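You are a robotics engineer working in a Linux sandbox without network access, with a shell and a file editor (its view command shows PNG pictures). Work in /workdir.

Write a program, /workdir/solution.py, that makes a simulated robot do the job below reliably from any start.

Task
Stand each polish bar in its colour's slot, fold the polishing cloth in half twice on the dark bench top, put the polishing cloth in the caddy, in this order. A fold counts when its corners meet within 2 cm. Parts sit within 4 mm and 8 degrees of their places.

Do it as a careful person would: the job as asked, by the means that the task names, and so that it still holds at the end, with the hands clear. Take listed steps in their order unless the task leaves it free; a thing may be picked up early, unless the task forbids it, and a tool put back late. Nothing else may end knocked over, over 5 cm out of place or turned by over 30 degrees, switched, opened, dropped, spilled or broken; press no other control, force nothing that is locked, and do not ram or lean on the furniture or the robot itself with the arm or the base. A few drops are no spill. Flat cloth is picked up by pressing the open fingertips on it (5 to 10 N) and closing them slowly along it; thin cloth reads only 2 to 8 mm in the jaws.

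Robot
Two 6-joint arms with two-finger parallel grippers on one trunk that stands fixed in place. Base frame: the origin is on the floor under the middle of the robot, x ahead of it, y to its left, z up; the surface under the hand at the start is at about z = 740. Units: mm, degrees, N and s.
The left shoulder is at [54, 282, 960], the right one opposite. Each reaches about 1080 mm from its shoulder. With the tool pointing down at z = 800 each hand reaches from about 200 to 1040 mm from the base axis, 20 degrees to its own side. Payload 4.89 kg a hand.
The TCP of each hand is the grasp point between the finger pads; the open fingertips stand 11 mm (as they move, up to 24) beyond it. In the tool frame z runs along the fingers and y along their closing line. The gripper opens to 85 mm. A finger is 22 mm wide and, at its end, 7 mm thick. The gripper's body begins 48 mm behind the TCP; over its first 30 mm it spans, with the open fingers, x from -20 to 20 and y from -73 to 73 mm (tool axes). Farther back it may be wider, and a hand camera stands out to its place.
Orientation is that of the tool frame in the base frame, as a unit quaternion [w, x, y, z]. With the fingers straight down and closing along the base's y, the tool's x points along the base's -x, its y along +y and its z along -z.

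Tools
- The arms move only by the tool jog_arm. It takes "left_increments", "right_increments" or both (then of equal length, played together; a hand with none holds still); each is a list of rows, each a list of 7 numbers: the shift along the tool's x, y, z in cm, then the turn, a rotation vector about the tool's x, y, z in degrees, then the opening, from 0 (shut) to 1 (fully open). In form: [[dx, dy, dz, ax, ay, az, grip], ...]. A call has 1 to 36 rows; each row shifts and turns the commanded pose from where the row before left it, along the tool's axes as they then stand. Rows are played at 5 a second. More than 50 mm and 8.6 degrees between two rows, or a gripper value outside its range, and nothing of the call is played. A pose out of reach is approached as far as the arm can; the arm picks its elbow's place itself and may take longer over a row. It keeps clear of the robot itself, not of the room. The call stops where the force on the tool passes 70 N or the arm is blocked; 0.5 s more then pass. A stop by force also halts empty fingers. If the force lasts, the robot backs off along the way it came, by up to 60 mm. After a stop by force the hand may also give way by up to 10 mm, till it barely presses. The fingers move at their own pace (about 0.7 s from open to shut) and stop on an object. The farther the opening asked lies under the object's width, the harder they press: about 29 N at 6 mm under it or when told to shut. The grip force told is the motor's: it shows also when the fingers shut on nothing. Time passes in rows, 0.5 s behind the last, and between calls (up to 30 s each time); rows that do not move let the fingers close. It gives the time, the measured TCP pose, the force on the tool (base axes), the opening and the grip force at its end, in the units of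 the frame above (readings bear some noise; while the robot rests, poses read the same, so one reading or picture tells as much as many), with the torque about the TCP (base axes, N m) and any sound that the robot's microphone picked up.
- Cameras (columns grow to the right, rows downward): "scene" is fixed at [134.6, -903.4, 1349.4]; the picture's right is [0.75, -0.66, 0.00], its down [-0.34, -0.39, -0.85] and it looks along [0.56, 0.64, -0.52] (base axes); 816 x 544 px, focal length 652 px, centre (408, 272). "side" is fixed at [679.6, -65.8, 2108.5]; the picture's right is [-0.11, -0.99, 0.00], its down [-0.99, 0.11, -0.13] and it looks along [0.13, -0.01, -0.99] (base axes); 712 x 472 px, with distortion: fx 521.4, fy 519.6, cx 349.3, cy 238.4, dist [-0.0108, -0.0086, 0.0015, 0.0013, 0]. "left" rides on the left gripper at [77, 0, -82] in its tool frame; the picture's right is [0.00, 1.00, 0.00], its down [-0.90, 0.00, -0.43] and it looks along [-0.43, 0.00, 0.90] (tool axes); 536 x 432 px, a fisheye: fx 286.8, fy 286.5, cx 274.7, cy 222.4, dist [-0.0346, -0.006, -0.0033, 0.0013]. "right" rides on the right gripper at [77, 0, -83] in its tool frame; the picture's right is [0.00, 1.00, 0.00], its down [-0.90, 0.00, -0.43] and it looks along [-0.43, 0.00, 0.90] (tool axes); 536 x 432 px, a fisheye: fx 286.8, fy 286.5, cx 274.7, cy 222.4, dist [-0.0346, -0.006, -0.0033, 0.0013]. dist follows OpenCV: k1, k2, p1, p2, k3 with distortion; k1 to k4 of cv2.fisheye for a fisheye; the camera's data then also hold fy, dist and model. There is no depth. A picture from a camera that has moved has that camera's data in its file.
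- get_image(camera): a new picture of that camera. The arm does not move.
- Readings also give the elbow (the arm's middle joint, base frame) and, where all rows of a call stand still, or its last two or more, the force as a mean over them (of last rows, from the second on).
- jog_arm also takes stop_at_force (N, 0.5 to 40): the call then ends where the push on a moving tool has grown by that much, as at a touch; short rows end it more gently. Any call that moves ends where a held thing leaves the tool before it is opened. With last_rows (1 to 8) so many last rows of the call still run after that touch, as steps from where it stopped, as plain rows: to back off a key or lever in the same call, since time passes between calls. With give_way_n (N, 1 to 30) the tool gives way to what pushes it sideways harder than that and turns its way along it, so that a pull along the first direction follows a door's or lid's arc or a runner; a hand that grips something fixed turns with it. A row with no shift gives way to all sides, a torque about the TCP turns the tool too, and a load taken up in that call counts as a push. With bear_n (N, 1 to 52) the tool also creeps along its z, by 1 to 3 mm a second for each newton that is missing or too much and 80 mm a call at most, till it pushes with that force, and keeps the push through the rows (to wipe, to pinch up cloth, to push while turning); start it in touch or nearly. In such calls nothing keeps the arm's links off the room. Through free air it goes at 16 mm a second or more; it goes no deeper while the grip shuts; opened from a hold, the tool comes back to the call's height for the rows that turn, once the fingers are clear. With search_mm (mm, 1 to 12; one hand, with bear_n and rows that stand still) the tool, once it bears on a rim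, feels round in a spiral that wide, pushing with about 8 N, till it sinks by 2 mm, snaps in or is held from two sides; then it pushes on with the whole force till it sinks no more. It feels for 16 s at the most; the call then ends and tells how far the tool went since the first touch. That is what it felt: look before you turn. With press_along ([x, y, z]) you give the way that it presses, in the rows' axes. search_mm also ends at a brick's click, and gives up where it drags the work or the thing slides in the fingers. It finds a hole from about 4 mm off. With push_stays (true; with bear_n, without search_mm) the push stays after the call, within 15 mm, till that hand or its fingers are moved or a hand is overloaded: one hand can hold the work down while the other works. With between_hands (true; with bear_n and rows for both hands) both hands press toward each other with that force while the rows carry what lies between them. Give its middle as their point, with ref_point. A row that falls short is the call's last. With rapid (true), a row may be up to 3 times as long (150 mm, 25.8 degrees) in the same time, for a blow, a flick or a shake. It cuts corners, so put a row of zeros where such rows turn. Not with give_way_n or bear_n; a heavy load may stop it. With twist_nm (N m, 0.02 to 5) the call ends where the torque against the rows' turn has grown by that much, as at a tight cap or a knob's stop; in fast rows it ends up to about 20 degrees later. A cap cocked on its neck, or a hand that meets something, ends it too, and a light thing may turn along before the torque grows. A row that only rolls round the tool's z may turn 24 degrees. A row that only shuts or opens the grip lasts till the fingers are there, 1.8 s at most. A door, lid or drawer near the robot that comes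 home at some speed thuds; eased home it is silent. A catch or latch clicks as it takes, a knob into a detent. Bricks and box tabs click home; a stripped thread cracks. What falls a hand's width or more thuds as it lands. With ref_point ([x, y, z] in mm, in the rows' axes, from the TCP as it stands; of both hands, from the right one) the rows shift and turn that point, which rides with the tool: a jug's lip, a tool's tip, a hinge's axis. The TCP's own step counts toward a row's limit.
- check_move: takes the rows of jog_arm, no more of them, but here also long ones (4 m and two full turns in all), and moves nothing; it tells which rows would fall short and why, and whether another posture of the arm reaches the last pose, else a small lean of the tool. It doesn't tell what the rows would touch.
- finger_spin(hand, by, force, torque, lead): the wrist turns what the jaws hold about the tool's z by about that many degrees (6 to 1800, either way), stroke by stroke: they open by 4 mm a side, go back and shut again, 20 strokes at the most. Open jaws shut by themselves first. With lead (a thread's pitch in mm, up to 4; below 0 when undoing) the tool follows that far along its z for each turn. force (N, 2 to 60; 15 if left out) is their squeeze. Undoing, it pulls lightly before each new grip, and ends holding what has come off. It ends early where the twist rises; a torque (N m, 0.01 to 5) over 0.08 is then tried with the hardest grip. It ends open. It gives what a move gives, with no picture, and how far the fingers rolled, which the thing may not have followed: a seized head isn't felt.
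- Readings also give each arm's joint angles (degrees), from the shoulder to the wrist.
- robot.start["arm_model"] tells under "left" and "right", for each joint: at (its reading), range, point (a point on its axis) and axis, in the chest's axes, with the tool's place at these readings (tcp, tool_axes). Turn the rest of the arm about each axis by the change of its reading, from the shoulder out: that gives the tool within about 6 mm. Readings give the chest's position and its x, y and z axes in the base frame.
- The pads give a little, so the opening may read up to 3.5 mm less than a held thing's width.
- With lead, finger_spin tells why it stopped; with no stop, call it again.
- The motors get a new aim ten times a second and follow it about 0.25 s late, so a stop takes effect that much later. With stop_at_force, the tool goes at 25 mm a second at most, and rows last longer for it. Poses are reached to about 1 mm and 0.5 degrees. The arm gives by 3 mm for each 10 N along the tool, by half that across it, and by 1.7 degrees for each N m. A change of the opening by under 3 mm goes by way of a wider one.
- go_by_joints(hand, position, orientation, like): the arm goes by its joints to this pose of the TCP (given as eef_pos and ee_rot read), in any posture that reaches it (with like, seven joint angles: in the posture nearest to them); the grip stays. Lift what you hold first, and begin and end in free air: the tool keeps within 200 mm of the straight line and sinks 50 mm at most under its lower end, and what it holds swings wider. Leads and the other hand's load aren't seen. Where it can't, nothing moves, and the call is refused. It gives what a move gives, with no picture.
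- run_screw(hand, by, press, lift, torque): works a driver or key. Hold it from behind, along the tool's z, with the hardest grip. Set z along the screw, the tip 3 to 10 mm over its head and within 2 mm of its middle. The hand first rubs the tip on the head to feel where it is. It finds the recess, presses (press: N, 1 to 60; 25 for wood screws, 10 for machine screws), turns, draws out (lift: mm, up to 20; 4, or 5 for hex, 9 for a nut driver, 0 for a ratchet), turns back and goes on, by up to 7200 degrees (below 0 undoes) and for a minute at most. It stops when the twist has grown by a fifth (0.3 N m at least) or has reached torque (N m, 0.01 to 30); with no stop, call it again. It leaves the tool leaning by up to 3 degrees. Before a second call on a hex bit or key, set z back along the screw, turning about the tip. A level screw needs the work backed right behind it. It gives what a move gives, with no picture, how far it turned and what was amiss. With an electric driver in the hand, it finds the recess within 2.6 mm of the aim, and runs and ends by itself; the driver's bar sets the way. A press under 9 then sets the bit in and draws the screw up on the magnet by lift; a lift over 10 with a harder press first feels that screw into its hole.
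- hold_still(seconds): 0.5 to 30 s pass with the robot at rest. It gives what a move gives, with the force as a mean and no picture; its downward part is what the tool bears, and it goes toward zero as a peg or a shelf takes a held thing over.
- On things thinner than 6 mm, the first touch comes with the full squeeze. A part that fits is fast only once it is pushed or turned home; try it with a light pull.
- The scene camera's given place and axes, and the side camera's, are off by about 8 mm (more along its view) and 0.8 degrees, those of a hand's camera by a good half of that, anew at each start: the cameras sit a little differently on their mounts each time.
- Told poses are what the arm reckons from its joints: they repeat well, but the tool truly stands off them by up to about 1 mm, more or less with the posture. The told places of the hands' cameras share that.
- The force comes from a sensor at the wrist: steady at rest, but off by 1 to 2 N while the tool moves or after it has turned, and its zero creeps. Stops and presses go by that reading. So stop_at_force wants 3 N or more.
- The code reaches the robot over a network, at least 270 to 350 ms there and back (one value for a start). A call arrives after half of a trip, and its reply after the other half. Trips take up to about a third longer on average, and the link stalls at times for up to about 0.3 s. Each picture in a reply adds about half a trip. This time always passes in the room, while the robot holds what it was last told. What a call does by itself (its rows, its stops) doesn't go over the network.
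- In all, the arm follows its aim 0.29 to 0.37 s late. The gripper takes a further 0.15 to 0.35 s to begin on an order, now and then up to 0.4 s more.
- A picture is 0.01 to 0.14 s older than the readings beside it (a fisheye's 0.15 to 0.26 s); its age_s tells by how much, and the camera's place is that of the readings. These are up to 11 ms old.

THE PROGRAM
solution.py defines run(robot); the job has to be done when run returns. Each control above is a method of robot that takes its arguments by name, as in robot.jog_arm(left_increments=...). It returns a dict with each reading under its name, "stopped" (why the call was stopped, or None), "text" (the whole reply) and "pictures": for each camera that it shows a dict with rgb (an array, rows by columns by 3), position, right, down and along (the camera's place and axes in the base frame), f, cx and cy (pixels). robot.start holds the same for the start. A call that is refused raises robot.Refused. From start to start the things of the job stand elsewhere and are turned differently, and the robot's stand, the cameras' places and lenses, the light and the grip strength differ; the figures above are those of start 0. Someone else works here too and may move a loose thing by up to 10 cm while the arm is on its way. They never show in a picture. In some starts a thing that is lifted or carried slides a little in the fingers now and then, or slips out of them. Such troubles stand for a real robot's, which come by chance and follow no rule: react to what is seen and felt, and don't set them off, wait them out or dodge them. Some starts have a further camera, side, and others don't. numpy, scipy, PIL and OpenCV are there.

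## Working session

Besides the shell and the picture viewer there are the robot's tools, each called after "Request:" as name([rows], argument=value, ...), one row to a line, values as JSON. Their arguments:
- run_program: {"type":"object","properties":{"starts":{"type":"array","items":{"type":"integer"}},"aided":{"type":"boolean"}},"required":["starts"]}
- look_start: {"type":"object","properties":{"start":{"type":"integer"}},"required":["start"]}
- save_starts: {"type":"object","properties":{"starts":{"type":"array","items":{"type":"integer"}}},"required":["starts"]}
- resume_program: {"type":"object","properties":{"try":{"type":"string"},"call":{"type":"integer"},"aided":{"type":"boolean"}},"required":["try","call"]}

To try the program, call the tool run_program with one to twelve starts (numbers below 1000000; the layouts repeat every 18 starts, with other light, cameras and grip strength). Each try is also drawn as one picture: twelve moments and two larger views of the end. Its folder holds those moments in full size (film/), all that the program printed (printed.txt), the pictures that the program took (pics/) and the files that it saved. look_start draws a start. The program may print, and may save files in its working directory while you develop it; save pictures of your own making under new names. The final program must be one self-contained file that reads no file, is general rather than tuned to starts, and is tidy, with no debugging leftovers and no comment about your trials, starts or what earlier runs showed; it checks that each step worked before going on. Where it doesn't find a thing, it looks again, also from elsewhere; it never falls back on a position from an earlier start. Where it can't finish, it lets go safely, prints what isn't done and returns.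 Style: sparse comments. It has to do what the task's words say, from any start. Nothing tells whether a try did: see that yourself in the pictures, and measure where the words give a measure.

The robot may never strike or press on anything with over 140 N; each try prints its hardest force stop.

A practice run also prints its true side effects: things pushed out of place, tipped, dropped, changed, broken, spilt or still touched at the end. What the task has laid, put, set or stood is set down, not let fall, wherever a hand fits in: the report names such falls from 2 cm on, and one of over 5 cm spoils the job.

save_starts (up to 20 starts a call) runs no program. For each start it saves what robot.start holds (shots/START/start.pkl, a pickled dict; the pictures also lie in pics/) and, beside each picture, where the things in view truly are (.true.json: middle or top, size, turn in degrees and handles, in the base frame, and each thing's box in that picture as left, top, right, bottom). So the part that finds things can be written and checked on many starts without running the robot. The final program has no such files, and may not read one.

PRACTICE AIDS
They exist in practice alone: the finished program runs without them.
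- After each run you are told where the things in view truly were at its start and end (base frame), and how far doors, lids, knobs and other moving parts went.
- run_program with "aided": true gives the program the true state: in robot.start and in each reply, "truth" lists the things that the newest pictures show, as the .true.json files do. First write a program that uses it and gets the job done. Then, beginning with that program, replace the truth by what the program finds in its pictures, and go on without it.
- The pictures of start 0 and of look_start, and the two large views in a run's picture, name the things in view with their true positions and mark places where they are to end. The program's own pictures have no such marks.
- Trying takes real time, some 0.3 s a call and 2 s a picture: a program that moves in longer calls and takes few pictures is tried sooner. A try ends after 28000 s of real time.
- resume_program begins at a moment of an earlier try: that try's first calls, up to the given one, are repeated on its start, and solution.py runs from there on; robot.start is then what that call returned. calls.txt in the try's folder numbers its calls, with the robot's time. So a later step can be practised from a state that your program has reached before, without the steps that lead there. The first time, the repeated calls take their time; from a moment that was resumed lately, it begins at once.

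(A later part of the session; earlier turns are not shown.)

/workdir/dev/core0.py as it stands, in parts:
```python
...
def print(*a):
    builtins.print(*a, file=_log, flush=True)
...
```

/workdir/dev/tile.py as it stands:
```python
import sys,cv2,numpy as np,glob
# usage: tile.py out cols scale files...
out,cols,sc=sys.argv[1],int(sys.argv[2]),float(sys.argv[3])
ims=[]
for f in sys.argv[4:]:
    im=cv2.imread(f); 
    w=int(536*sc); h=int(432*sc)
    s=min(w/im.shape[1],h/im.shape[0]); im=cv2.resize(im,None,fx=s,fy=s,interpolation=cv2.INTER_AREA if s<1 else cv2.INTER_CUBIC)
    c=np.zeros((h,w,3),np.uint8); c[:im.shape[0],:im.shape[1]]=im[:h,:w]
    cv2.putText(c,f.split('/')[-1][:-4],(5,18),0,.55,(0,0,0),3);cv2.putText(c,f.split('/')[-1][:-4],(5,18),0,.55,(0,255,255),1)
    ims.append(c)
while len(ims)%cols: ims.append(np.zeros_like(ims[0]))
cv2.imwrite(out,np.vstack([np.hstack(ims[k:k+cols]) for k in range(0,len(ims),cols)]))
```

Request:
run_program(starts=[0,3,6,7,8,12,16,17], aided=true)

```text
start 0: the program ran to its end; ended at 45 s after 32 calls; force stops 0; side effects: none; picture: runs/006_start0/film.png
truly, at the start (base frame, mm): black polish bar middle [759.0, -62.0, 777.0], turned 61.0 degrees; brown polish bar middle [698.0, -32.0, 777.0], turned 78.0 degrees; white polish bar middle [662.0, -262.0, 777.0], turned -132.0 degrees; green polish bar middle [814.0, 388.0, 778.0], turned 83.0 degrees; blue polish bar middle [822.0, -116.0, 777.0], turned 146.0 degrees; red polish bar middle [780.0, 7.0, 777.0], turned -92.0 degrees; polishing cloth middle [879.0, 285.0, 761.0], its own corners [[825.0, 374.0, 741.0], [832.0, 270.0, 743.0], [834.0, 236.0, 750.0], [983.0, 351.0, 741.0]], 25% lying open; dark bench top top [945.0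, -40.0, 740.0], turned -90.0 degrees; caddy top [821.0, -370.0, 748.0], turned -90.0 degrees; caddy middle [844.0, -370.0, 758.0], turned -90.0 degrees; leaflet middle [1120.0, -308.0, 873.0], turned -88.0 degrees
truly, at the end (base frame, mm): black polish bar middle [759.0, -62.0, 777.0], turned 61.0 degrees; brown polish bar middle [698.0, -32.0, 777.0], turned 78.0 degrees; white polish bar middle [662.0, -262.0, 777.0], turned -132.0 degrees; green polish bar middle [814.0, 388.0, 778.0], turned 83.0 degrees; blue polish bar middle [822.0, -116.0, 777.0], turned 146.0 degrees; red polish bar middle [780.0, 7.0, 777.0], turned -92.0 degrees; polishing cloth middle [879.0, 285.0, 761.0], its own corners [[825.0, 374.0, 741.0], [832.0, 270.0, 743.0], [834.0, 236.0, 750.0], [983.0, 351.0, 741.0]], 25% lying open; dark bench top top [945.0, -40.0, 740.0], turned -90.0 degrees; caddy top [821.0, -370.0, 748.0], turned -90.0 degrees; caddy middle [844.0, -370.0, 758.0], turned -90.0 degrees; leaflet middle [1120.0, -308.0, 873.0], turned -88.0 degrees

start 3: the program ran to its end; ended at 47 s after 32 calls; force stops 0; side effects: none; picture: runs/006_start3/film.png
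truly, at the start (base frame, mm): black polish bar middle [669.0, -501.0, 777.0], turned 117.0 degrees; brown polish bar middle [846.0, 87.0, 777.0], turned -4.0 degrees; white polish bar middle [716.0, -254.0, 777.0], turned -52.0 degrees; green polish bar middle [793.0, 12.0, 777.0], turned -62.0 degrees; blue polish bar middle [636.0, -131.0, 777.0], turned 30.0 degrees; red polish bar middle [658.0, -67.0, 777.0], turned 143.0 degrees; polishing cloth middle [856.0, 296.0, 760.0], its own corners [[757.0, 335.0, 744.0], [830.0, 291.0, 742.0], [818.0, 233.0, 741.0], [909.0, 385.0, 741.0]], 23% lying open; dark bench top top [945.0, -90.0, 740.0], turned -90.0 degrees; caddy top [821.0, -420.0, 748.0], turned -90.0 degrees; caddy middle [844.0, -420.0, 758.0], turned -90.0 degrees
truly, at the end (base frame, mm): black polish bar middle [669.0, -501.0, 777.0], turned 117.0 degrees; brown polish bar middle [846.0, 87.0, 777.0], turned -4.0 degrees; white polish bar middle [716.0, -254.0, 777.0], turned -52.0 degrees; green polish bar middle [793.0, 12.0, 777.0], turned -62.0 degrees; blue polish bar middle [636.0, -131.0, 777.0], turned 30.0 degrees; red polish bar middle [658.0, -67.0, 777.0], turned 143.0 degrees; polishing cloth middle [856.0, 296.0, 760.0], its own corners [[757.0, 335.0, 744.0], [830.0, 291.0, 742.0], [818.0, 233.0, 741.0], [909.0, 385.0, 741.0]], 23% lying open; dark bench top top [945.0, -90.0, 740.0], turned -90.0 degrees; caddy top [821.0, -420.0, 748.0], turned -90.0 degrees; caddy middle [844.0, -420.0, 758.0], turned -90.0 degrees; leaflet middle [1165.0, -413.0, 873.0], turned -94.0 degrees

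start 6: the program ran to its end; ended at 48 s after 32 calls; force stops 0; side effects: none; picture: runs/006_start6/film.png
truly, at the start (base frame, mm): black polish bar middle [647.0, 57.0, 777.0], turned -72.0 degrees; brown polish bar middle [751.0, 462.0, 777.0], turned -60.0 degrees; white polish bar middle [664.0, -357.0, 777.0], turned -77.0 degrees; green polish bar middle [723.0, 288.0, 777.0], turned -10.0 degrees; blue polish bar middle [670.0, -481.0, 777.0], turned 145.0 degrees; red polish bar middle [764.0, 228.0, 777.0], turned 154.0 degrees; polishing cloth middle [930.0, 305.0, 757.0], its own corners [[833.0, 346.0, 748.0], [905.0, 303.0, 741.0], [915.0, 239.0, 744.0], [1001.0, 399.0, 741.0]], 26% lying open; dark bench top top [945.0, 10.0, 740.0], turned -90.0 degrees; caddy top [821.0, -320.0, 748.0], turned -90.0 degrees
truly, at the end (base frame, mm): black polish bar middle [647.0, 57.0, 777.0], turned -72.0 degrees; brown polish bar middle [751.0, 462.0, 777.0], turned -60.0 degrees; white polish bar middle [664.0, -357.0, 777.0], turned -77.0 degrees; green polish bar middle [723.0, 288.0, 777.0], turned -10.0 degrees; blue polish bar middle [670.0, -481.0, 777.0], turned 145.0 degrees; red polish bar middle [764.0, 228.0, 777.0], turned 154.0 degrees; polishing cloth middle [930.0, 305.0, 757.0], its own corners [[833.0, 346.0, 748.0], [905.0, 303.0, 741.0], [915.0, 239.0, 744.0], [1001.0, 399.0, 741.0]], 26% lying open; dark bench top top [945.0, 10.0, 740.0], turned -90.0 degrees; caddy top [821.0, -320.0, 748.0], turned -90.0 degrees; caddy middle [844.0, -320.0, 758.0], turned -90.0 degrees; leaflet middle [1112.0, -167.0, 873.0], turned -89.0 degrees

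start 7: the program ran to its end; ended at 45 s after 32 calls; force stops 0; side effects: none; picture: runs/006_start7/film.png
truly, at the start (base frame, mm): black polish bar middle [754.0, -264.0, 777.0], turned 171.0 degrees; brown polish bar middle [850.0, 307.0, 777.0], turned -156.0 degrees; white polish bar middle [702.0, -498.0, 777.0], turned -124.0 degrees; green polish bar middle [906.0, 99.0, 777.0], turned -115.0 degrees; blue polish bar middle [729.0, -134.0, 777.0], turned -2.0 degrees; red polish bar middle [720.0, -49.0, 777.0], turned -101.0 degrees; polishing cloth middle [991.0, 208.0, 760.0], its own corners [[898.0, 263.0, 742.0], [956.0, 196.0, 741.0], [940.0, 159.0, 741.0], [1078.0, 273.0, 741.0]], 22% lying open; dark bench top top [995.0, -90.0, 740.0], turned -90.0 degrees; caddy top [871.0, -420.0, 748.0], turned -90.0 degrees; caddy middle [894.0, -420.0, 758.0], turned -90.0 degrees
truly, at the end (base frame, mm): black polish bar middle [754.0, -264.0, 777.0], turned 171.0 degrees; brown polish bar middle [850.0, 307.0, 777.0], turned -156.0 degrees; white polish bar middle [702.0, -498.0, 777.0], turned -124.0 degrees; green polish bar middle [906.0, 99.0, 777.0], turned -115.0 degrees; blue polish bar middle [729.0, -134.0, 777.0], turned -2.0 degrees; red polish bar middle [720.0, -49.0, 777.0], turned -101.0 degrees; polishing cloth middle [991.0, 208.0, 760.0], its own corners [[898.0, 263.0, 742.0], [956.0, 196.0, 741.0], [940.0, 159.0, 741.0], [1078.0, 273.0, 741.0]], 22% lying open; dark bench top top [995.0, -90.0, 740.0], turned -90.0 degrees; caddy top [871.0, -420.0, 748.0], turned -90.0 degrees; caddy middle [894.0, -420.0, 758.0], turned -90.0 degrees

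start 8: the program ran to its end; ended at 48 s after 32 calls; force stops 0; side effects: none; picture: runs/006_start8/film.png
truly, at the start (base frame, mm): black polish bar middle [815.0, -532.0, 777.0], turned 118.0 degrees; brown polish bar middle [903.0, -13.0, 777.0], turned -81.0 degrees; white polish bar middle [681.0, -385.0, 777.0], turned -18.0 degrees; green polish bar middle [707.0, 307.0, 777.0], turned 105.0 degrees; blue polish bar middle [661.0, -570.0, 777.0], turned 34.0 degrees; red polish bar middle [801.0, 410.0, 777.0], turned 70.0 degrees; polishing cloth middle [886.0, 261.0, 757.0], its own corners [[797.0, 323.0, 741.0], [864.0, 269.0, 746.0], [877.0, 194.0, 765.0], [935.0, 363.0, 741.0]], 26% lying open; dark bench top top [945.0, -90.0, 740.0], turned -90.0 degrees; caddy top [808.0, -212.0, 748.0], turned 90.0 degrees; caddy middle [785.0, -212.0, 758.0], turned 90.0 degrees
truly, at the end (base frame, mm): black polish bar middle [815.0, -532.0, 777.0], turned 118.0 degrees; brown polish bar middle [903.0, -13.0, 777.0], turned -81.0 degrees; white polish bar middle [681.0, -385.0, 777.0], turned -18.0 degrees; green polish bar middle [707.0, 307.0, 777.0], turned 105.0 degrees; blue polish bar middle [661.0, -570.0, 777.0], turned 34.0 degrees; red polish bar middle [801.0, 410.0, 777.0], turned 70.0 degrees; polishing cloth middle [886.0, 261.0, 757.0], its own corners [[797.0, 323.0, 741.0], [864.0, 269.0, 746.0], [877.0, 194.0, 765.0], [935.0, 363.0, 741.0]], 26% lying open; dark bench top top [945.0, -90.0, 740.0], turned -90.0 degrees; caddy top [808.0, -212.0, 748.0], turned 90.0 degrees; caddy middle [785.0, -212.0, 758.0], turned 90.0 degrees; leaflet middle [1057.0, -273.0, 873.0], turned -91.0 degrees

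start 12: the program ran to its end; ended at 46 s after 32 calls; force stops 0; side effects: none; picture: runs/006_start12/film.png
truly, at the start (base frame, mm): black polish bar middle [697.0, -39.0, 777.0], turned 99.0 degrees; brown polish bar middle [877.0, 118.0, 777.0], turned -165.0 degrees; white polish bar middle [644.0, -233.0, 777.0], turned -18.0 degrees; green polish bar middle [769.0, 483.0, 777.0], turned 172.0 degrees; blue polish bar middle [763.0, 123.0, 777.0], turned 106.0 degrees; red polish bar middle [915.0, 187.0, 777.0], turned 103.0 degrees; polishing cloth middle [949.0, 301.0, 760.0], its own corners [[869.0, 365.0, 748.0], [929.0, 310.0, 741.0], [901.0, 261.0, 741.0], [1022.0, 372.0, 744.0]], 22% lying open; dark bench top top [945.0, 10.0, 740.0], turned -90.0 degrees; caddy top [821.0, -320.0, 748.0], turned -90.0 degrees; caddy middle [844.0, -320.0, 758.0], turned -90.0 degrees
truly, at the end (base frame, mm): black polish bar middle [697.0, -39.0, 777.0], turned 99.0 degrees; brown polish bar middle [877.0, 118.0, 777.0], turned -165.0 degrees; white polish bar middle [644.0, -233.0, 777.0], turned -18.0 degrees; green polish bar middle [769.0, 483.0, 777.0], turned 172.0 degrees; blue polish bar middle [763.0, 123.0, 777.0], turned 106.0 degrees; red polish bar middle [915.0, 187.0, 777.0], turned 103.0 degrees; polishing cloth middle [949.0, 301.0, 760.0], its own corners [[869.0, 365.0, 748.0], [929.0, 310.0, 741.0], [901.0, 261.0, 741.0], [1022.0, 372.0, 744.0]], 22% lying open; dark bench top top [945.0, 10.0, 740.0], turned -90.0 degrees; caddy top [821.0, -320.0, 748.0], turned -90.0 degrees; caddy middle [844.0, -320.0, 758.0], turned -90.0 degrees; leaflet middle [1128.0, -173.0, 873.0], turned -94.0 degrees

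start 16: the program ran to its end; ended at 47 s after 32 calls; force stops 0; side effects: none; picture: runs/006_start16/film.png
truly, at the start (base frame, mm): black polish bar middle [776.0, -475.0, 777.0], turned -166.0 degrees; brown polish bar middle [864.0, 198.0, 777.0], turned -122.0 degrees; white polish bar middle [833.0, -171.0, 777.0], turned 80.0 degrees; green polish bar middle [693.0, 261.0, 777.0], turned -17.0 degrees; blue polish bar middle [788.0, -5.0, 777.0], turned 3.0 degrees; red polish bar middle [936.0, 135.0, 777.0], turned 48.0 degrees; polishing cloth middle [894.0, 278.0, 762.0], its own corners [[834.0, 371.0, 741.0], [872.0, 290.0, 742.0], [862.0, 252.0, 773.0], [1020.0, 308.0, 741.0]], 25% lying open; dark bench top top [945.0, 10.0, 740.0], turned -90.0 degrees; caddy top [821.0, -320.0, 748.0], turned -90.0 degrees; caddy middle [844.0, -320.0, 758.0], turned -90.0 degrees
truly, at the end (base frame, mm): black polish bar middle [776.0, -475.0, 777.0], turned -166.0 degrees; brown polish bar middle [864.0, 198.0, 777.0], turned -122.0 degrees; white polish bar middle [833.0, -171.0, 777.0], turned 80.0 degrees; green polish bar middle [693.0, 261.0, 777.0], turned -17.0 degrees; blue polish bar middle [788.0, -5.0, 777.0], turned 3.0 degrees; red polish bar middle [936.0, 135.0, 777.0], turned 48.0 degrees; polishing cloth middle [894.0, 278.0, 762.0], its own corners [[834.0, 371.0, 741.0], [872.0, 290.0, 742.0], [862.0, 252.0, 773.0], [1020.0, 308.0, 741.0]], 25% lying open; dark bench top top [945.0, 10.0, 740.0], turned -90.0 degrees; caddy top [821.0, -320.0, 748.0], turned -90.0 degrees; caddy middle [844.0, -320.0, 758.0], turned -90.0 degrees; leaflet middle [1131.0, -207.0, 873.0], turned -100.0 degrees

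start 17: the program ran to its end; ended at 50 s after 32 calls; force stops 0; side effects: none; picture: runs/006_start17/film.png
truly, at the start (base frame, mm): black polish bar middle [657.0, 81.0, 777.0], turned 55.0 degrees; brown polish bar middle [682.0, 303.0, 777.0], turned -94.0 degrees; white polish bar middle [661.0, -264.0, 777.0], turned -70.0 degrees; green polish bar middle [751.0, 238.0, 777.0], turned -61.0 degrees; blue polish bar middle [765.0, -81.0, 777.0], turned -67.0 degrees; red polish bar middle [614.0, 159.0, 777.0], turned 168.0 degrees; polishing cloth middle [901.0, 361.0, 761.0], its own corners [[831.0, 440.0, 747.0], [873.0, 379.0, 741.0], [844.0, 324.0, 745.0], [1057.0, 374.0, 741.0]], 27% lying open; dark bench top top [945.0, 60.0, 740.0], turned -90.0 degrees; caddy top [821.0, -270.0, 748.0], turned -90.0 degrees
truly, at the end (base frame, mm): black polish bar middle [657.0, 81.0, 777.0], turned 55.0 degrees; brown polish bar middle [682.0, 303.0, 777.0], turned -94.0 degrees; white polish bar middle [661.0, -264.0, 777.0], turned -70.0 degrees; green polish bar middle [751.0, 238.0, 777.0], turned -61.0 degrees; blue polish bar middle [765.0, -81.0, 777.0], turned -67.0 degrees; red polish bar middle [614.0, 159.0, 777.0], turned 168.0 degrees; polishing cloth middle [901.0, 361.0, 761.0], its own corners [[831.0, 440.0, 747.0], [873.0, 379.0, 741.0], [844.0, 324.0, 745.0], [1057.0, 374.0, 741.0]], 27% lying open; dark bench top top [945.0, 60.0, 740.0], turned -90.0 degrees; caddy top [821.0, -270.0, 748.0], turned -90.0 degrees; caddy middle [844.0, -270.0, 758.0], turned -90.0 degrees; leaflet middle [1170.0, -237.0, 873.0], turned -91.0 degrees
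```

```bash
cd /workdir; python3 dev/tile.py dev/t.png 4 0.9 $(ls runs/006_start7/pics/*.png | grep -v 000_ | head -16)
```

```text
(no output)
```

View /workdir/dev/t.png

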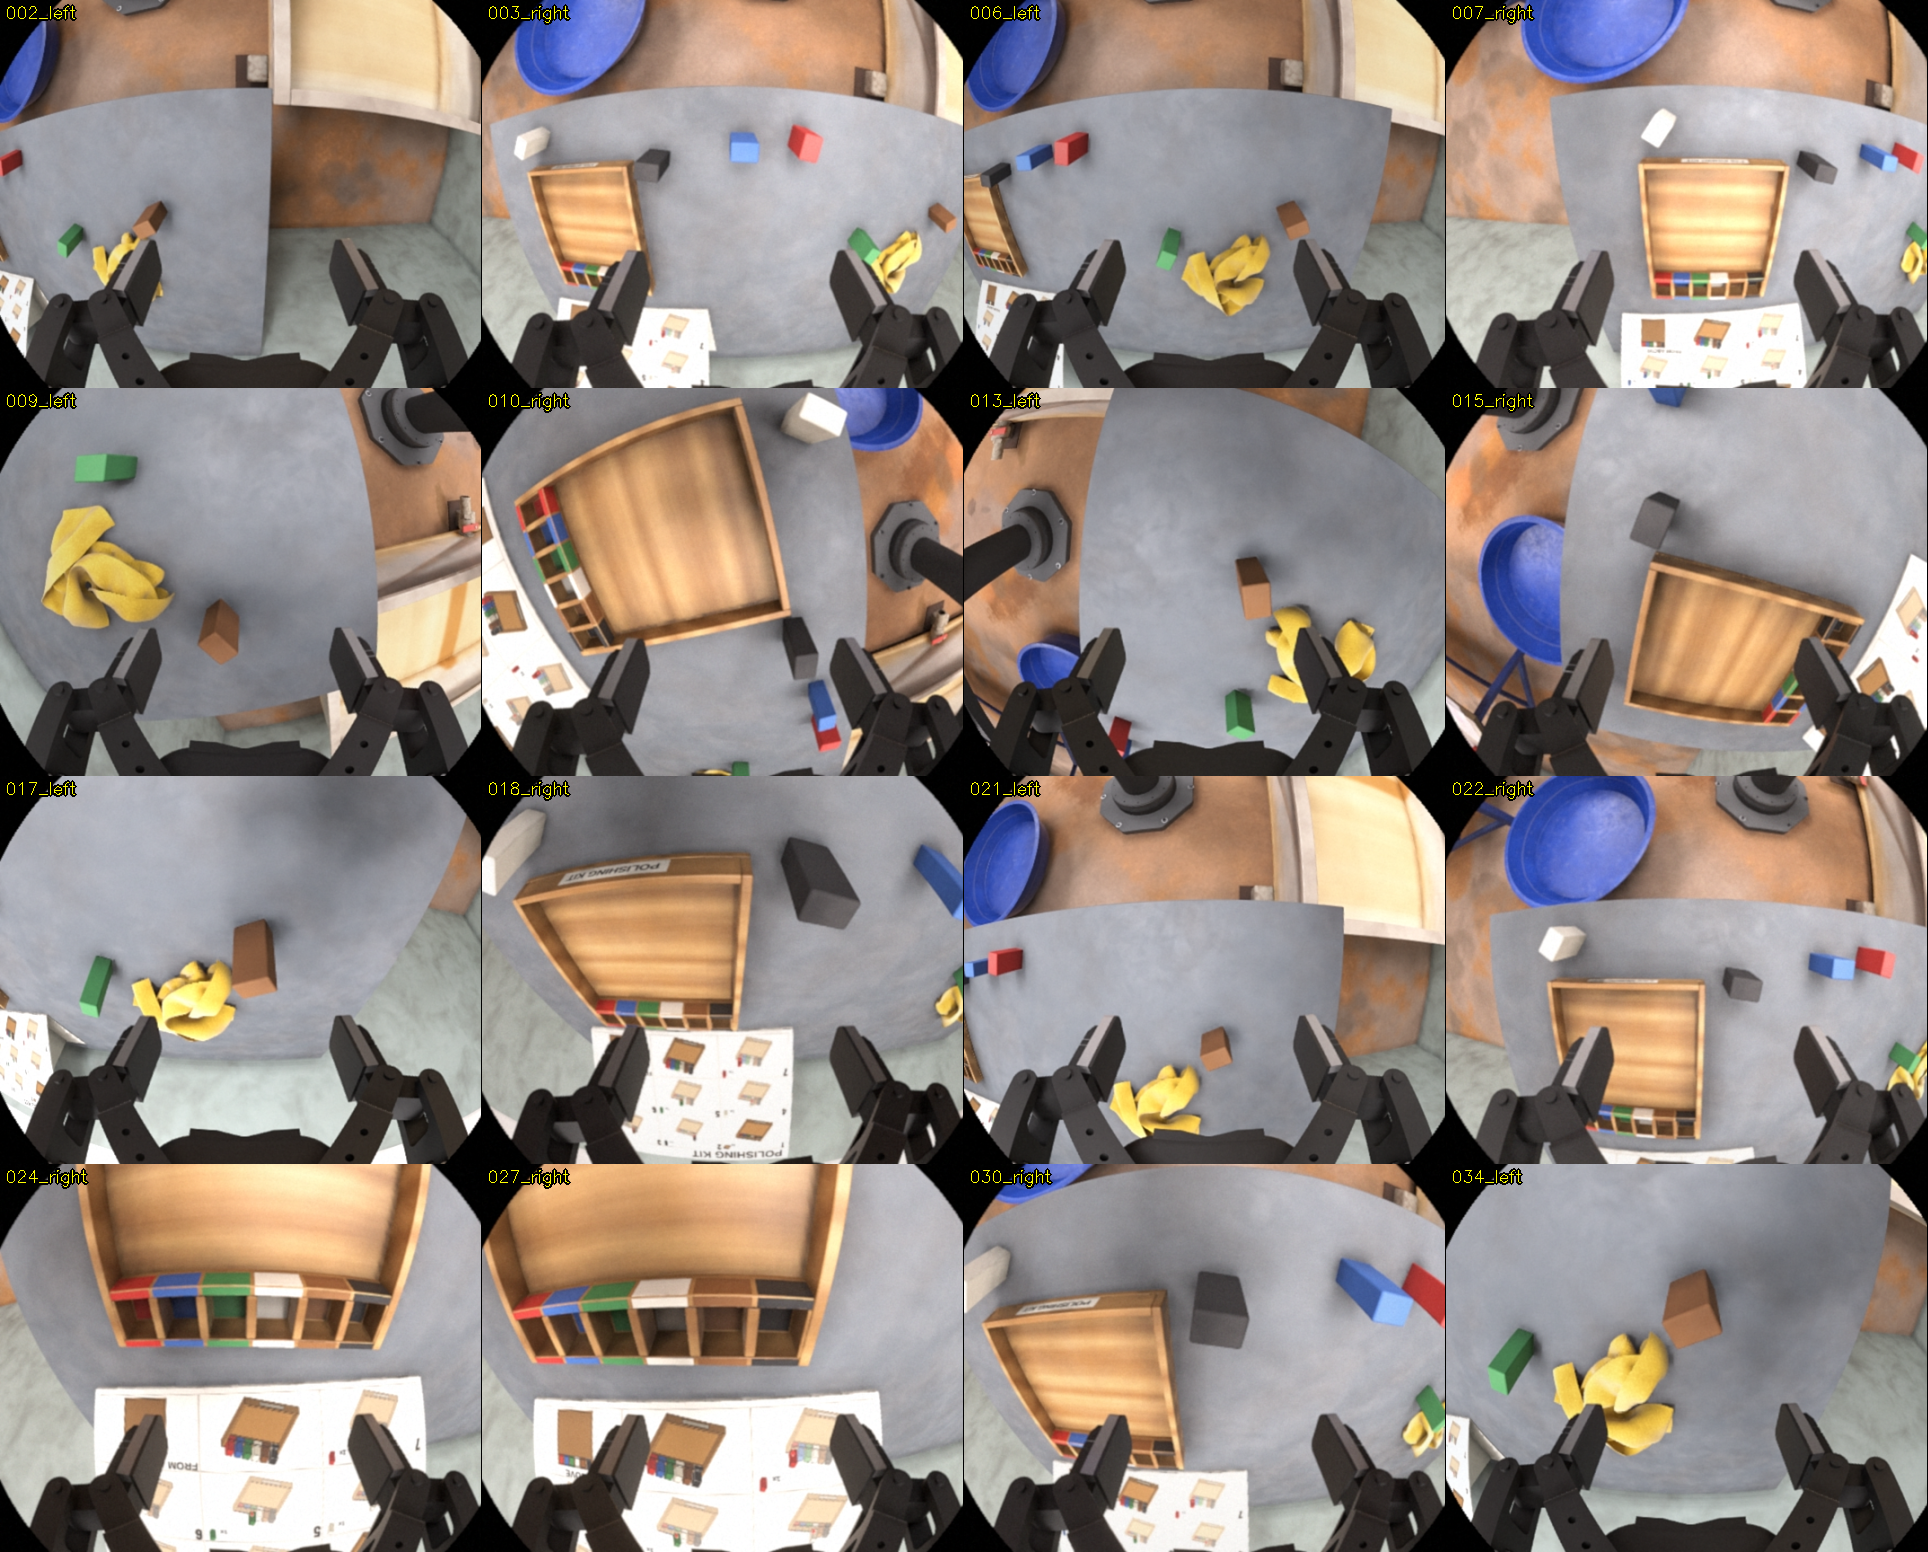

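```bash
cd /workdir; mkdir -p src; cat > src/a_geom.py <<'E'
"""Pack the polishing kit: bars into their slots, cloth spread, folded twice and laid in the caddy."""
import itertools

import cv2
import numpy as np
from scipy import ndimage
from scipy.optimize import least_squares, linear_sum_assignment
from scipy.spatial.transform import Rotation

HANDS = ("left", "right")
UP = np.array([0.0, 0.0, 1.0])
BENCH = 740.0


class Failure(Exception):
    pass


# ---------------------------------------------------------------- geometry

def unit(v):
    v = np.asarray(v, float)
    return v / np.maximum(np.linalg.norm(v, axis=-1, keepdims=True), 1e-9)


def heading(degrees):
    a = np.radians(degrees)
    return np.array([np.cos(a), np.sin(a), 0.0])


def bearing(v):
    return float(np.degrees(np.arctan2(v[1], v[0])))


def wrap(degrees, period=360.0):
    return (degrees + period / 2) % period - period / 2


def dist(a, b):
    return float(np.linalg.norm(np.asarray(a, float) - b))


def at(xy, z):
    return np.array([xy[0], xy[1], z], float)


def turn(vector):
    return Rotation.from_rotvec(vector, degrees=True).as_matrix()


def rotvec(R):
    return Rotation.from_matrix(R).as_rotvec(degrees=True)


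def tool(yaw=0.0, lean=0.0, roll=0.0):
    """Fingers down, the camera looking along heading yaw; lean swings them toward it, roll to its left."""
    return turn(yaw * UP) @ turn([roll, 0, 0]) @ turn([0, -lean, 0]) @ np.diag([-1.0, 1.0, -1.0])


def tip_length(width):
    return float(np.interp(width, [0, 20, 42, 60, 85], [24, 23.6, 21.6, 18.5, 11]))


def box_points(xs, ys, zs):
    return np.array(list(itertools.product(xs, ys, zs)), float)


# ---------------------------------------------------------------- pictures

class View:
    """A picture of a hand camera with the tool pose at which it was taken."""

    def __init__(self, hand, picture, tcp, axes, width):
        self.hand, self.tcp, self.axes, self.width = hand, tcp, axes, width
        self.rgb = np.ascontiguousarray(picture["rgb"], np.uint8)
        self.focal = np.array([picture["f"], picture.get("fy", picture["f"])])
        self.centre = np.array([picture["cx"], picture["cy"]])
        self.fisheye = picture.get("model") == "fisheye"
        self.k = np.array(picture.get("dist", np.zeros(5)), float)
        frame = np.column_stack([picture["right"], picture["down"], picture["along"]])
        self.told = np.array(picture["position"], float), Rotation.from_matrix(frame).as_matrix()
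        self.correct(np.zeros(6))
        self.size = self.rgb.shape[1::-1]
        self.colour = cv2.GaussianBlur(self.rgb.astype(np.float32), (0, 0), 0.7)
        self.clear = self._clear_mask()

    def corrected(self, error):
        position, frame = self.told
        return position + frame @ error[:3], frame @ turn(error[3:])

    def correct(self, error):
        self.position, self.frame = self.corrected(error)

    def _radius(self, theta):
        t = theta * theta
        return theta * (1 + t * (self.k[0] + t * (self.k[1] + t * (self.k[2] + t * self.k[3]))))

    def project(self, points, pose=None):
        position, frame = pose or (self.position, self.frame)
        c = (np.asarray(points, float) - position) @ frame
        r = np.maximum(np.hypot(c[..., 0], c[..., 1]), 1e-9)
        theta = np.minimum(np.arctan2(r, c[..., 2]), 1.5)
        radius = self._radius(theta) if self.fisheye else np.tan(theta)
        return self.centre + self.focal * c[..., :2] * (radius / r)[..., None]

    def local_rays(self, pixels):
        m = (np.asarray(pixels, float) - self.centre) / self.focal
        r = np.maximum(np.hypot(m[..., 0], m[..., 1]), 1e-9)
        theta = r.copy() if self.fisheye else np.arctan(r)
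        for _ in range(8 * self.fisheye):
            theta += r - self._radius(theta)
        return np.concatenate([m * (np.sin(theta) / r)[..., None], np.cos(theta)[..., None]], -1)

    def rays(self, pixels):
        return self.local_rays(pixels) @ self.frame.T

    def on_level(self, pixels, z):
        d = self.rays(pixels)
        return self.position + d * ((z - self.position[2]) / np.minimum(d[..., 2], -1e-3))[..., None]

    def outline(self, points):
        """Pixel outline of the convex hull of the points."""
        a, b = np.triu_indices(len(points), 1)
        t = np.linspace(0, 1, 5)[:, None, None]
        pixels = self.project(points[a] * t + points[b] * (1 - t)).reshape(-1, 2)
        return cv2.convexHull(np.round(pixels).astype(np.int32))

    def _clear_mask(self):
        rows, cols = np.indices(self.rgb.shape[:2])
        clear = (np.hypot(cols - self.centre[0], rows - self.centre[1]) < 0.99 * self.focal[0]).astype(np.uint8)
        w, tip = self.width / 2, tip_length(self.width)
        parts = [box_points((-38, 32), (-40, 40), (-70, -52))]
        for s in (-1, 1):
            parts.append(box_points((-15, 15), (s * (w - 3), s * (w + 19)), (tip + 4, tip - 42)))
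            parts.append(np.vstack([box_points((-19, 19), (s * w, s * (w + 33)), (tip - 30, tip - 50)),
                                    box_points((-22, 22), (s * 8, s * 76), (-62, -72))]))
        for part in parts:
            cv2.fillConvexPoly(clear, self.outline(self.tcp + part @ self.axes.T), 0)
        return clear

    def sample(self, image, pixels):
        flat = np.asarray(pixels, np.float32).reshape(-1, 2)
        padded = np.pad(flat, ((0, -len(flat) % 1024), (0, 0))).reshape(-1, 1024, 2)
        values = cv2.remap(image, padded, None, cv2.INTER_LINEAR, borderValue=0)
        values = values.reshape(-1, *image.shape[2:])[:len(flat)]
        return values.reshape(*np.shape(pixels)[:-1], *image.shape[2:])

    def sees(self, pixels):
        return self.sample(self.clear * 255, pixels) > 250


class Plan:
    """A raster over the bench as seen from above: rows run along x, columns along y."""

    def __init__(self, low, high, step):
        self.low, self.step = np.array(low, float), step
        self.xy = np.stack(np.meshgrid(*(np.arange(a, b, step) for a, b in zip(low, high)), indexing="ij"), -1)
        self.shape = self.xy.shape[:2]

    def points(self, z):
        return np.concatenate([self.xy, np.full((*self.shape, 1), z)], -1)

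    def place(self, col_row):
        return self.low + np.asarray(col_row, float)[..., ::-1] * self.step

    def cell(self, xy):
        return ((np.asarray(xy, float)[..., :2] - self.low) / self.step)[..., ::-1]


def calibrate(views):
    """Mounting errors of both hand cameras, from features that several pictures share."""
    sift = cv2.SIFT_create(1500, contrastThreshold=0.008)
    plan = Plan((450, -800), (1300, 750), 1.25)
    found = []
    for view in views:
        pixels = view.project(plan.points(BENCH + 15))
        grey = np.log(view.sample(view.colour.mean(2), pixels) + 12)
        grey = np.clip(128 + 150 * (grey - cv2.GaussianBlur(grey, (0, 0), 14)), 0, 255).astype(np.uint8)
        near = np.linalg.norm(plan.xy - view.position[:2], axis=-1) < 1.7 * (view.position[2] - BENCH)
        mask = cv2.erode((view.sees(pixels) & near).astype(np.uint8), np.ones((13, 13), np.uint8))
        keys, codes = sift.detectAndCompute(grey, mask)
        if len(keys) > 10:
            xy = plan.place([k.pt for k in keys])
            rays = view.local_rays(view.project(np.column_stack([xy, np.full(len(xy), BENCH + 15)])))
            found.append((view, xy, rays, unit(codes)))
    pairs = []
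    for (a, xy_a, rays_a, codes_a), (b, xy_b, rays_b, codes_b) in itertools.combinations(found, 2):
        likeness = np.where(np.linalg.norm(xy_a[:, None] - xy_b, axis=-1) < 45, codes_a @ codes_b.T, 0)
        best = likeness.argmax(1)
        i = np.flatnonzero((likeness.argmax(0)[best] == np.arange(len(best))) & (likeness.max(1) > 0.9))
        if len(i) and dist(a.told[0], b.told[0]) > 40:
            pairs.append((a, b, rays_a[i], rays_b[best[i]]))

    def residuals(x):
        errors = dict(zip(HANDS, x.reshape(2, 6)))
        poses = {id(f[0]): f[0].corrected(errors[f[0].hand]) for f in found}
        out = [x / np.tile([4, 4, 4, 0.5, 0.5, 0.5], 2) * 0.5]
        for a, b, rays_a, rays_b in pairs:
            (pa, fa), (pb, fb) = poses[id(a)], poses[id(b)]
            da, db, base = rays_a @ fa.T, rays_b @ fb.T, unit(pb - pa)
            na, nb = np.cross(base, da), np.cross(base, db)
            out.append(a.focal[0] * (na * db).sum(1) / np.sqrt((na * na).sum(1) + (nb * nb).sum(1)))
        return np.concatenate(out)

    x = np.zeros(12)
    for scale in (3.0, 1.0, 0.5):
        x = least_squares(residuals, x, loss="cauchy", f_scale=scale, max_nfev=25).x
    return dict(zip(HANDS, x.reshape(2, 6))), int((np.abs(residuals(x)) < 1).sum())
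E
cat > dev/off.py <<'E'
import pickle,glob,sys,time,os
src=''.join(open(f).read() for f in sorted(glob.glob('/workdir/src/[a-z]_*.py')))
exec(compile(src,'src','exec'))
def mkview(h,r):
    q=r[h+'_ee_rot']
    return View(h,r['pictures'][h],np.array(r[h+'_eef_pos']),Rotation.from_quat([*q[1:],q[0]]).as_matrix(),r[h+'_gripper_width'])
def load(d):
    D=pickle.load(open(d+'/data.pkl','rb'))
    return [mkview(h,r) for h,r in D],{x['name']:x for h,r in D for x in r['truth'] if 'centre' in x}
def drawbox(im,v,c,R,size,col,s):
    P=box_points(*[(-a/2,a/2) for a in size])
    for i,j in itertools.combinations(range(8),2):
        if (P[i]!=P[j]).sum()==1:
            t=np.linspace(0,1,12)[:,None]
            uv=v.project(c+(P[i]*t+P[j]*(1-t))@R.T)
            cv2.polylines(im,[np.round(((uv+.5)*s-.5)*8).astype(np.int32)],False,col,1,cv2.LINE_AA,3)
def big(v,s): return cv2.resize(v.rgb[:,:,::-1],None,fx=s,fy=s,interpolation=cv2.INTER_CUBIC)
def grid(ims,cols,out='/workdir/dev/t.png'):
    ims=list(ims)
    while len(ims)%cols: ims.append(np.zeros_like(ims[0]))
    cv2.imwrite(out,np.vstack([np.hstack(ims[k:k+cols]) for k in range(0,len(ims),cols)]))
E
cat > dev/t1.py <<'E'
exec(open('/workdir/dev/off.py').read())
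ims=[]
for d in sorted(glob.glob('runs/006_*')):
    V,T=load(d); t=time.time()
    err,n=calibrate(V[:12])
    print(d,n,{h:e.round(2).tolist() for h,e in err.items()},round(time.time()-t,1))
    e2,n=calibrate(V[2:10]); print('     ',n,{h:(e-err[h]).round(2).tolist() for h,e in e2.items()})
    if len(ims)<6:
      for v in (V[12],V[15]):
        v.correct(err[v.hand]); im=big(v,1.2)
        for k,x in T.items():
            if 'bar' in k or 'caddy' in k: drawbox(im,v,at(x['centre'],np.mean(x['foot_top_z'])),turn(x['yaw']*UP),x['size'],(0,255,0),1.2)
        cs,_=cv2.findContours(cv2.resize(v.clear,None,fx=1.2,fy=1.2),cv2.RETR_LIST,cv2.CHAIN_APPROX_NONE); cv2.drawContours(im,cs,-1,(255,0,255),1)
        ims.append(im)
grid(ims,3)
E
python3 dev/t1.py
```

```text
Traceback (most recent call last):
  File "/workdir/dev/t1.py", line 4, in <module>
    V,T=load(d); t=time.time()
        ~~~~^^^
  File "<string>", line 9, in load
  File "<string>", line 5, in mkview
KeyError: 'left_ee_rot'
```

View /workdir/dev/t.png

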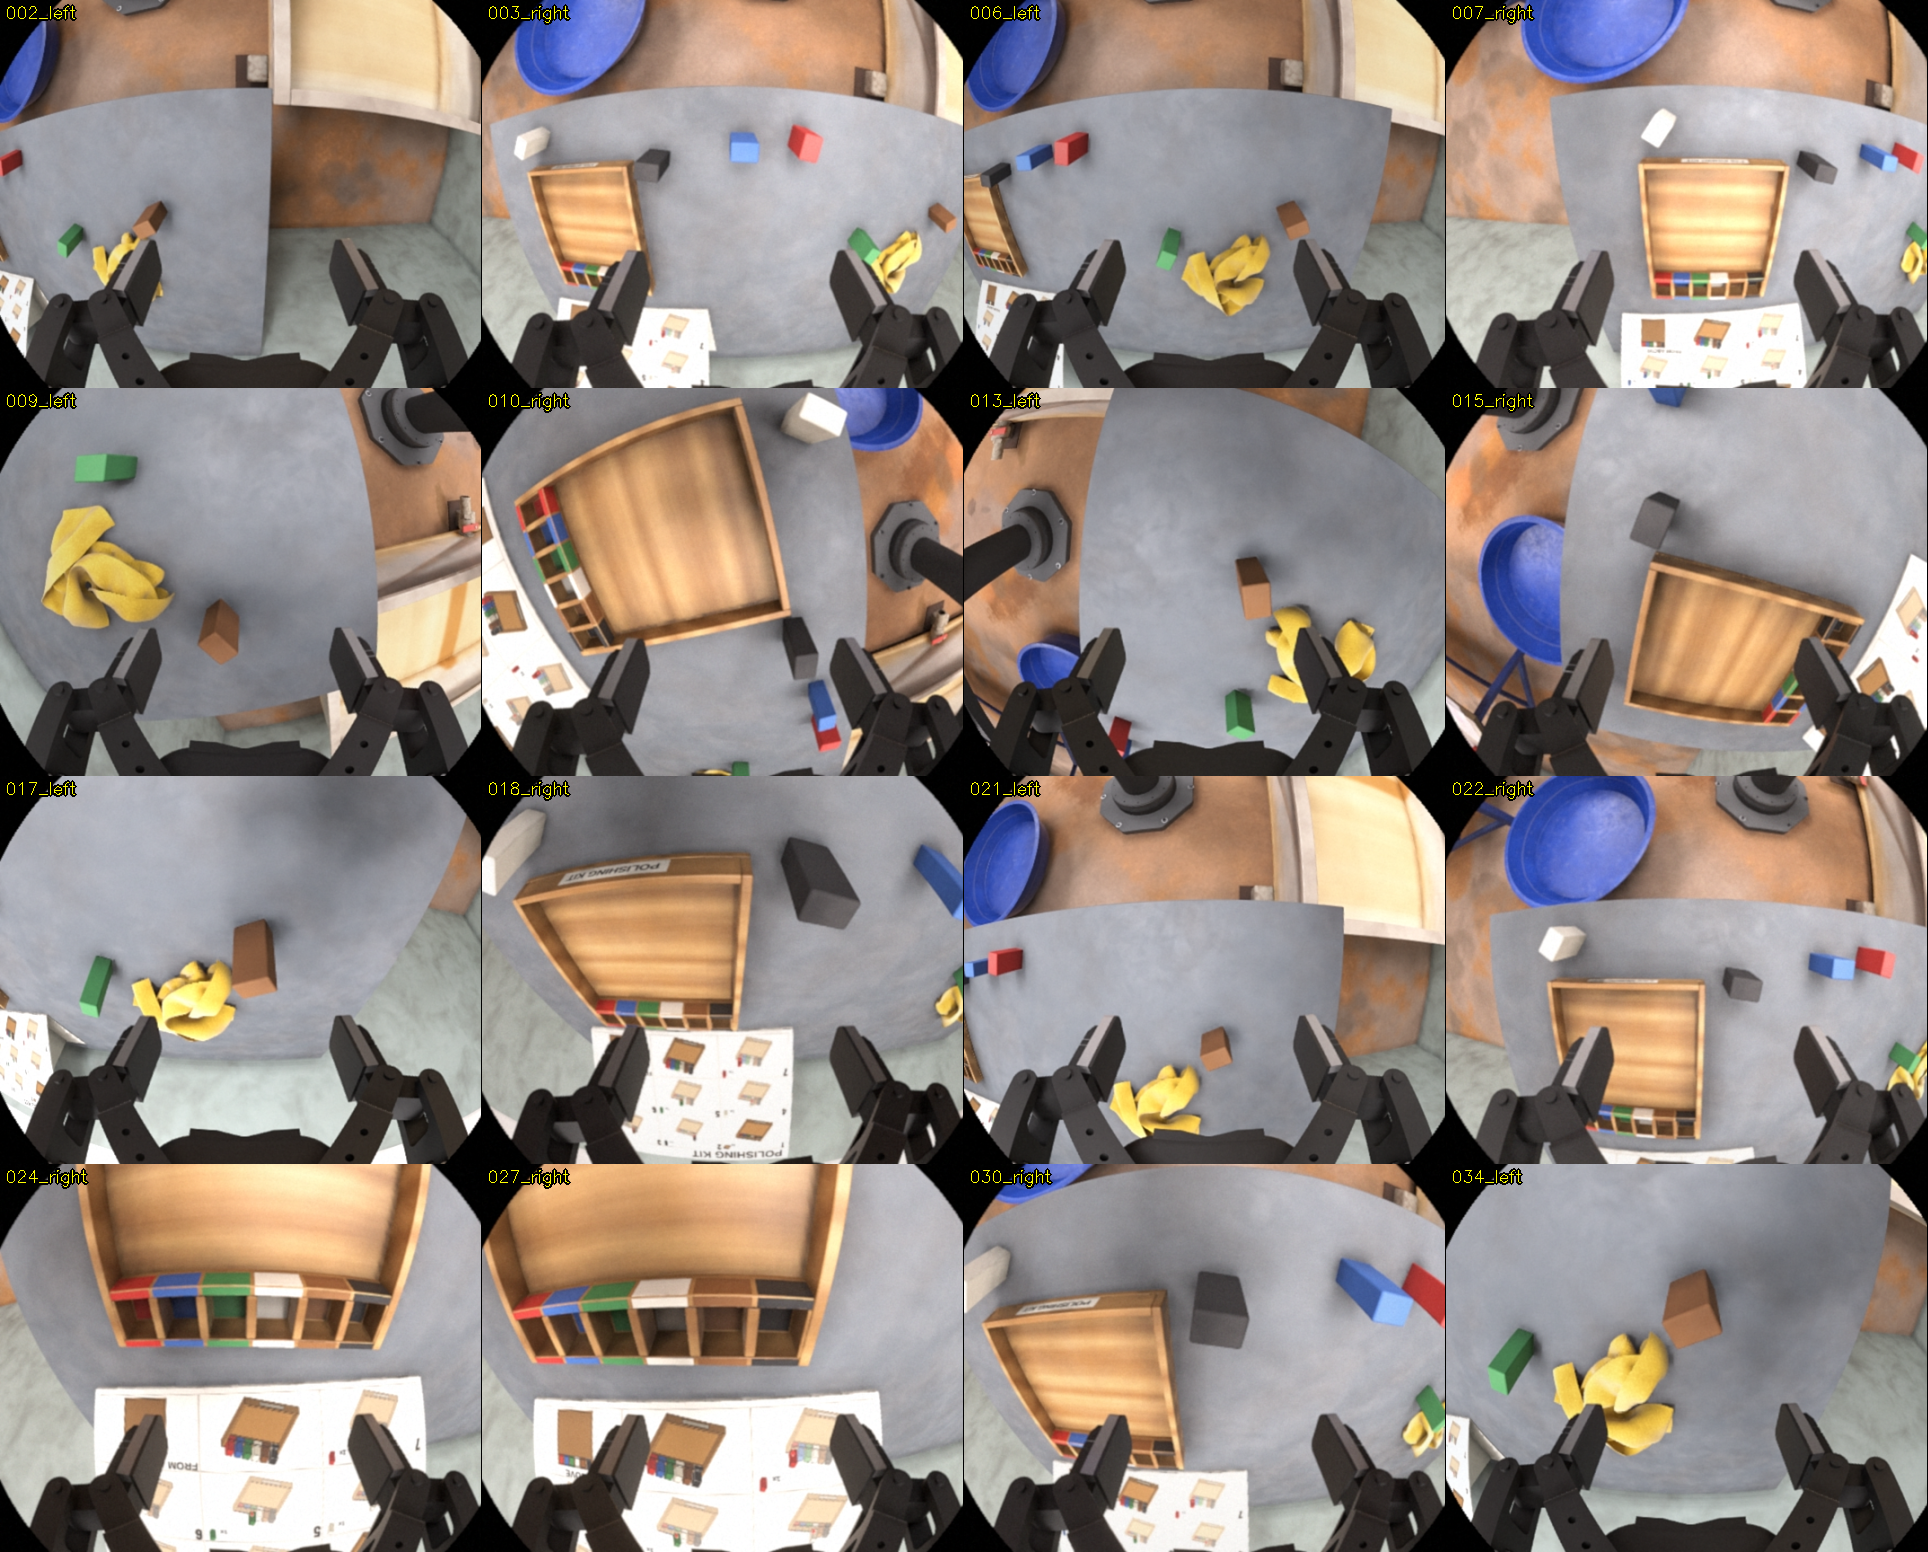

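```bash
cd /workdir; python3 - <<'E'
s=open('dev/off.py').read()
a=s.index('def mkview'); b=s.index('def load')
s=s[:a]+'''def mkview(h,r,width=85):
    p=r['pictures'][h] if 'pictures' in r else r
    F=np.column_stack([p['right'],p['down'],p['along']])
    M=np.array([[0,-.9031,-.4293],[1,0,0],[0,-.4293,.9031]])
    R=F@M.T
    return View(h,p,np.array(p['position'])-R@[77,0,-82.6],R,width)
'''+s[b:]
open('dev/off.py','w').write(s)
E
python3 dev/t1.py
```

```text
runs/006_start0 261 {'left': [2.0, -4.46, -9.25, -0.3, -0.37, 0.31], 'right': [6.05, -0.61, 7.34, 0.16, -0.31, 0.19]} 4.6
      117 {'left': [-0.35, 3.16, -5.8, 0.01, 0.08, -0.17], 'right': [-3.18, 1.41, 4.37, 0.41, 0.61, 0.53]}
runs/006_start12 252 {'left': [1.3, 5.38, 1.79, 0.01, 0.22, 0.09], 'right': [1.26, 0.14, 2.49, -0.32, 0.01, 0.42]} 4.4
      93 {'left': [0.89, -0.88, 0.79, -0.06, -0.08, -0.03], 'right': [0.17, -0.11, -0.41, 0.04, -0.04, 0.03]}
runs/006_start16 222 {'left': [1.17, -4.17, 3.92, -0.01, 0.2, -0.4], 'right': [-3.45, 2.68, -3.92, -0.08, 0.1, 0.02]} 4.9
      92 {'left': [-0.53, 5.89, -11.73, 0.19, 0.1, 0.22], 'right': [0.88, 1.14, -4.93, 0.17, -0.18, 0.15]}
runs/006_start17 239 {'left': [-2.58, -2.09, -4.58, -0.09, -0.05, -0.38], 'right': [-0.75, 1.55, -4.76, -0.0, -0.23, -0.19]} 4.4
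      89 {'left': [0.23, -2.93, 3.47, -0.26, -0.06, 0.03], 'right': [1.05, -2.51, 0.71, -0.09, -0.18, 0.08]}
runs/006_start3 247 {'left': [1.33, 1.83, -9.75, 0.0, -0.14, -0.04], 'right': [0.39, 2.81, -0.11, -0.22, -0.21, 0.04]} 5.9
      90 {'left': [-0.77, 0.64, 0.21, 0.11, 0.11, 0.22], 'right': [0.36, -1.7, 1.43, -0.08, -0.08, -0.04]}
runs/006_start6 196 {'left': [-2.79, 2.52, -13.69, 0.02, 0.06, 0.2], 'right': [-5.54, 5.73, 6.21, -0.05, 0.25, -0.05]} 5.2
      87 {'left': [-0.99, -0.36, 3.36, -0.51, -0.12, 0.55], 'right': [-1.11, 1.19, 0.09, 0.5, 0.19, 0.57]}
runs/006_start7 123 {'left': [3.99, -0.07, -0.62, -0.01, -0.47, 0.41], 'right': [-5.21, -0.32, 11.41, 0.17, 0.27, -0.42]} 4.9
      72 {'left': [-12.74, -36.0, 32.45, -2.19, 0.55, -0.76], 'right': [1.16, -0.91, -0.64, -0.07, -0.24, 0.12]}
runs/006_start8 217 {'left': [-0.15, -4.82, -0.67, -0.1, 0.13, -0.23], 'right': [-1.09, -3.24, 0.44, -0.37, 0.04, -0.24]} 5.2
      85 {'left': [1.38, 1.22, -1.24, 0.08, -0.19, -0.02], 'right': [0.47, 2.01, -1.59, 0.11, -0.03, 0.01]}
```

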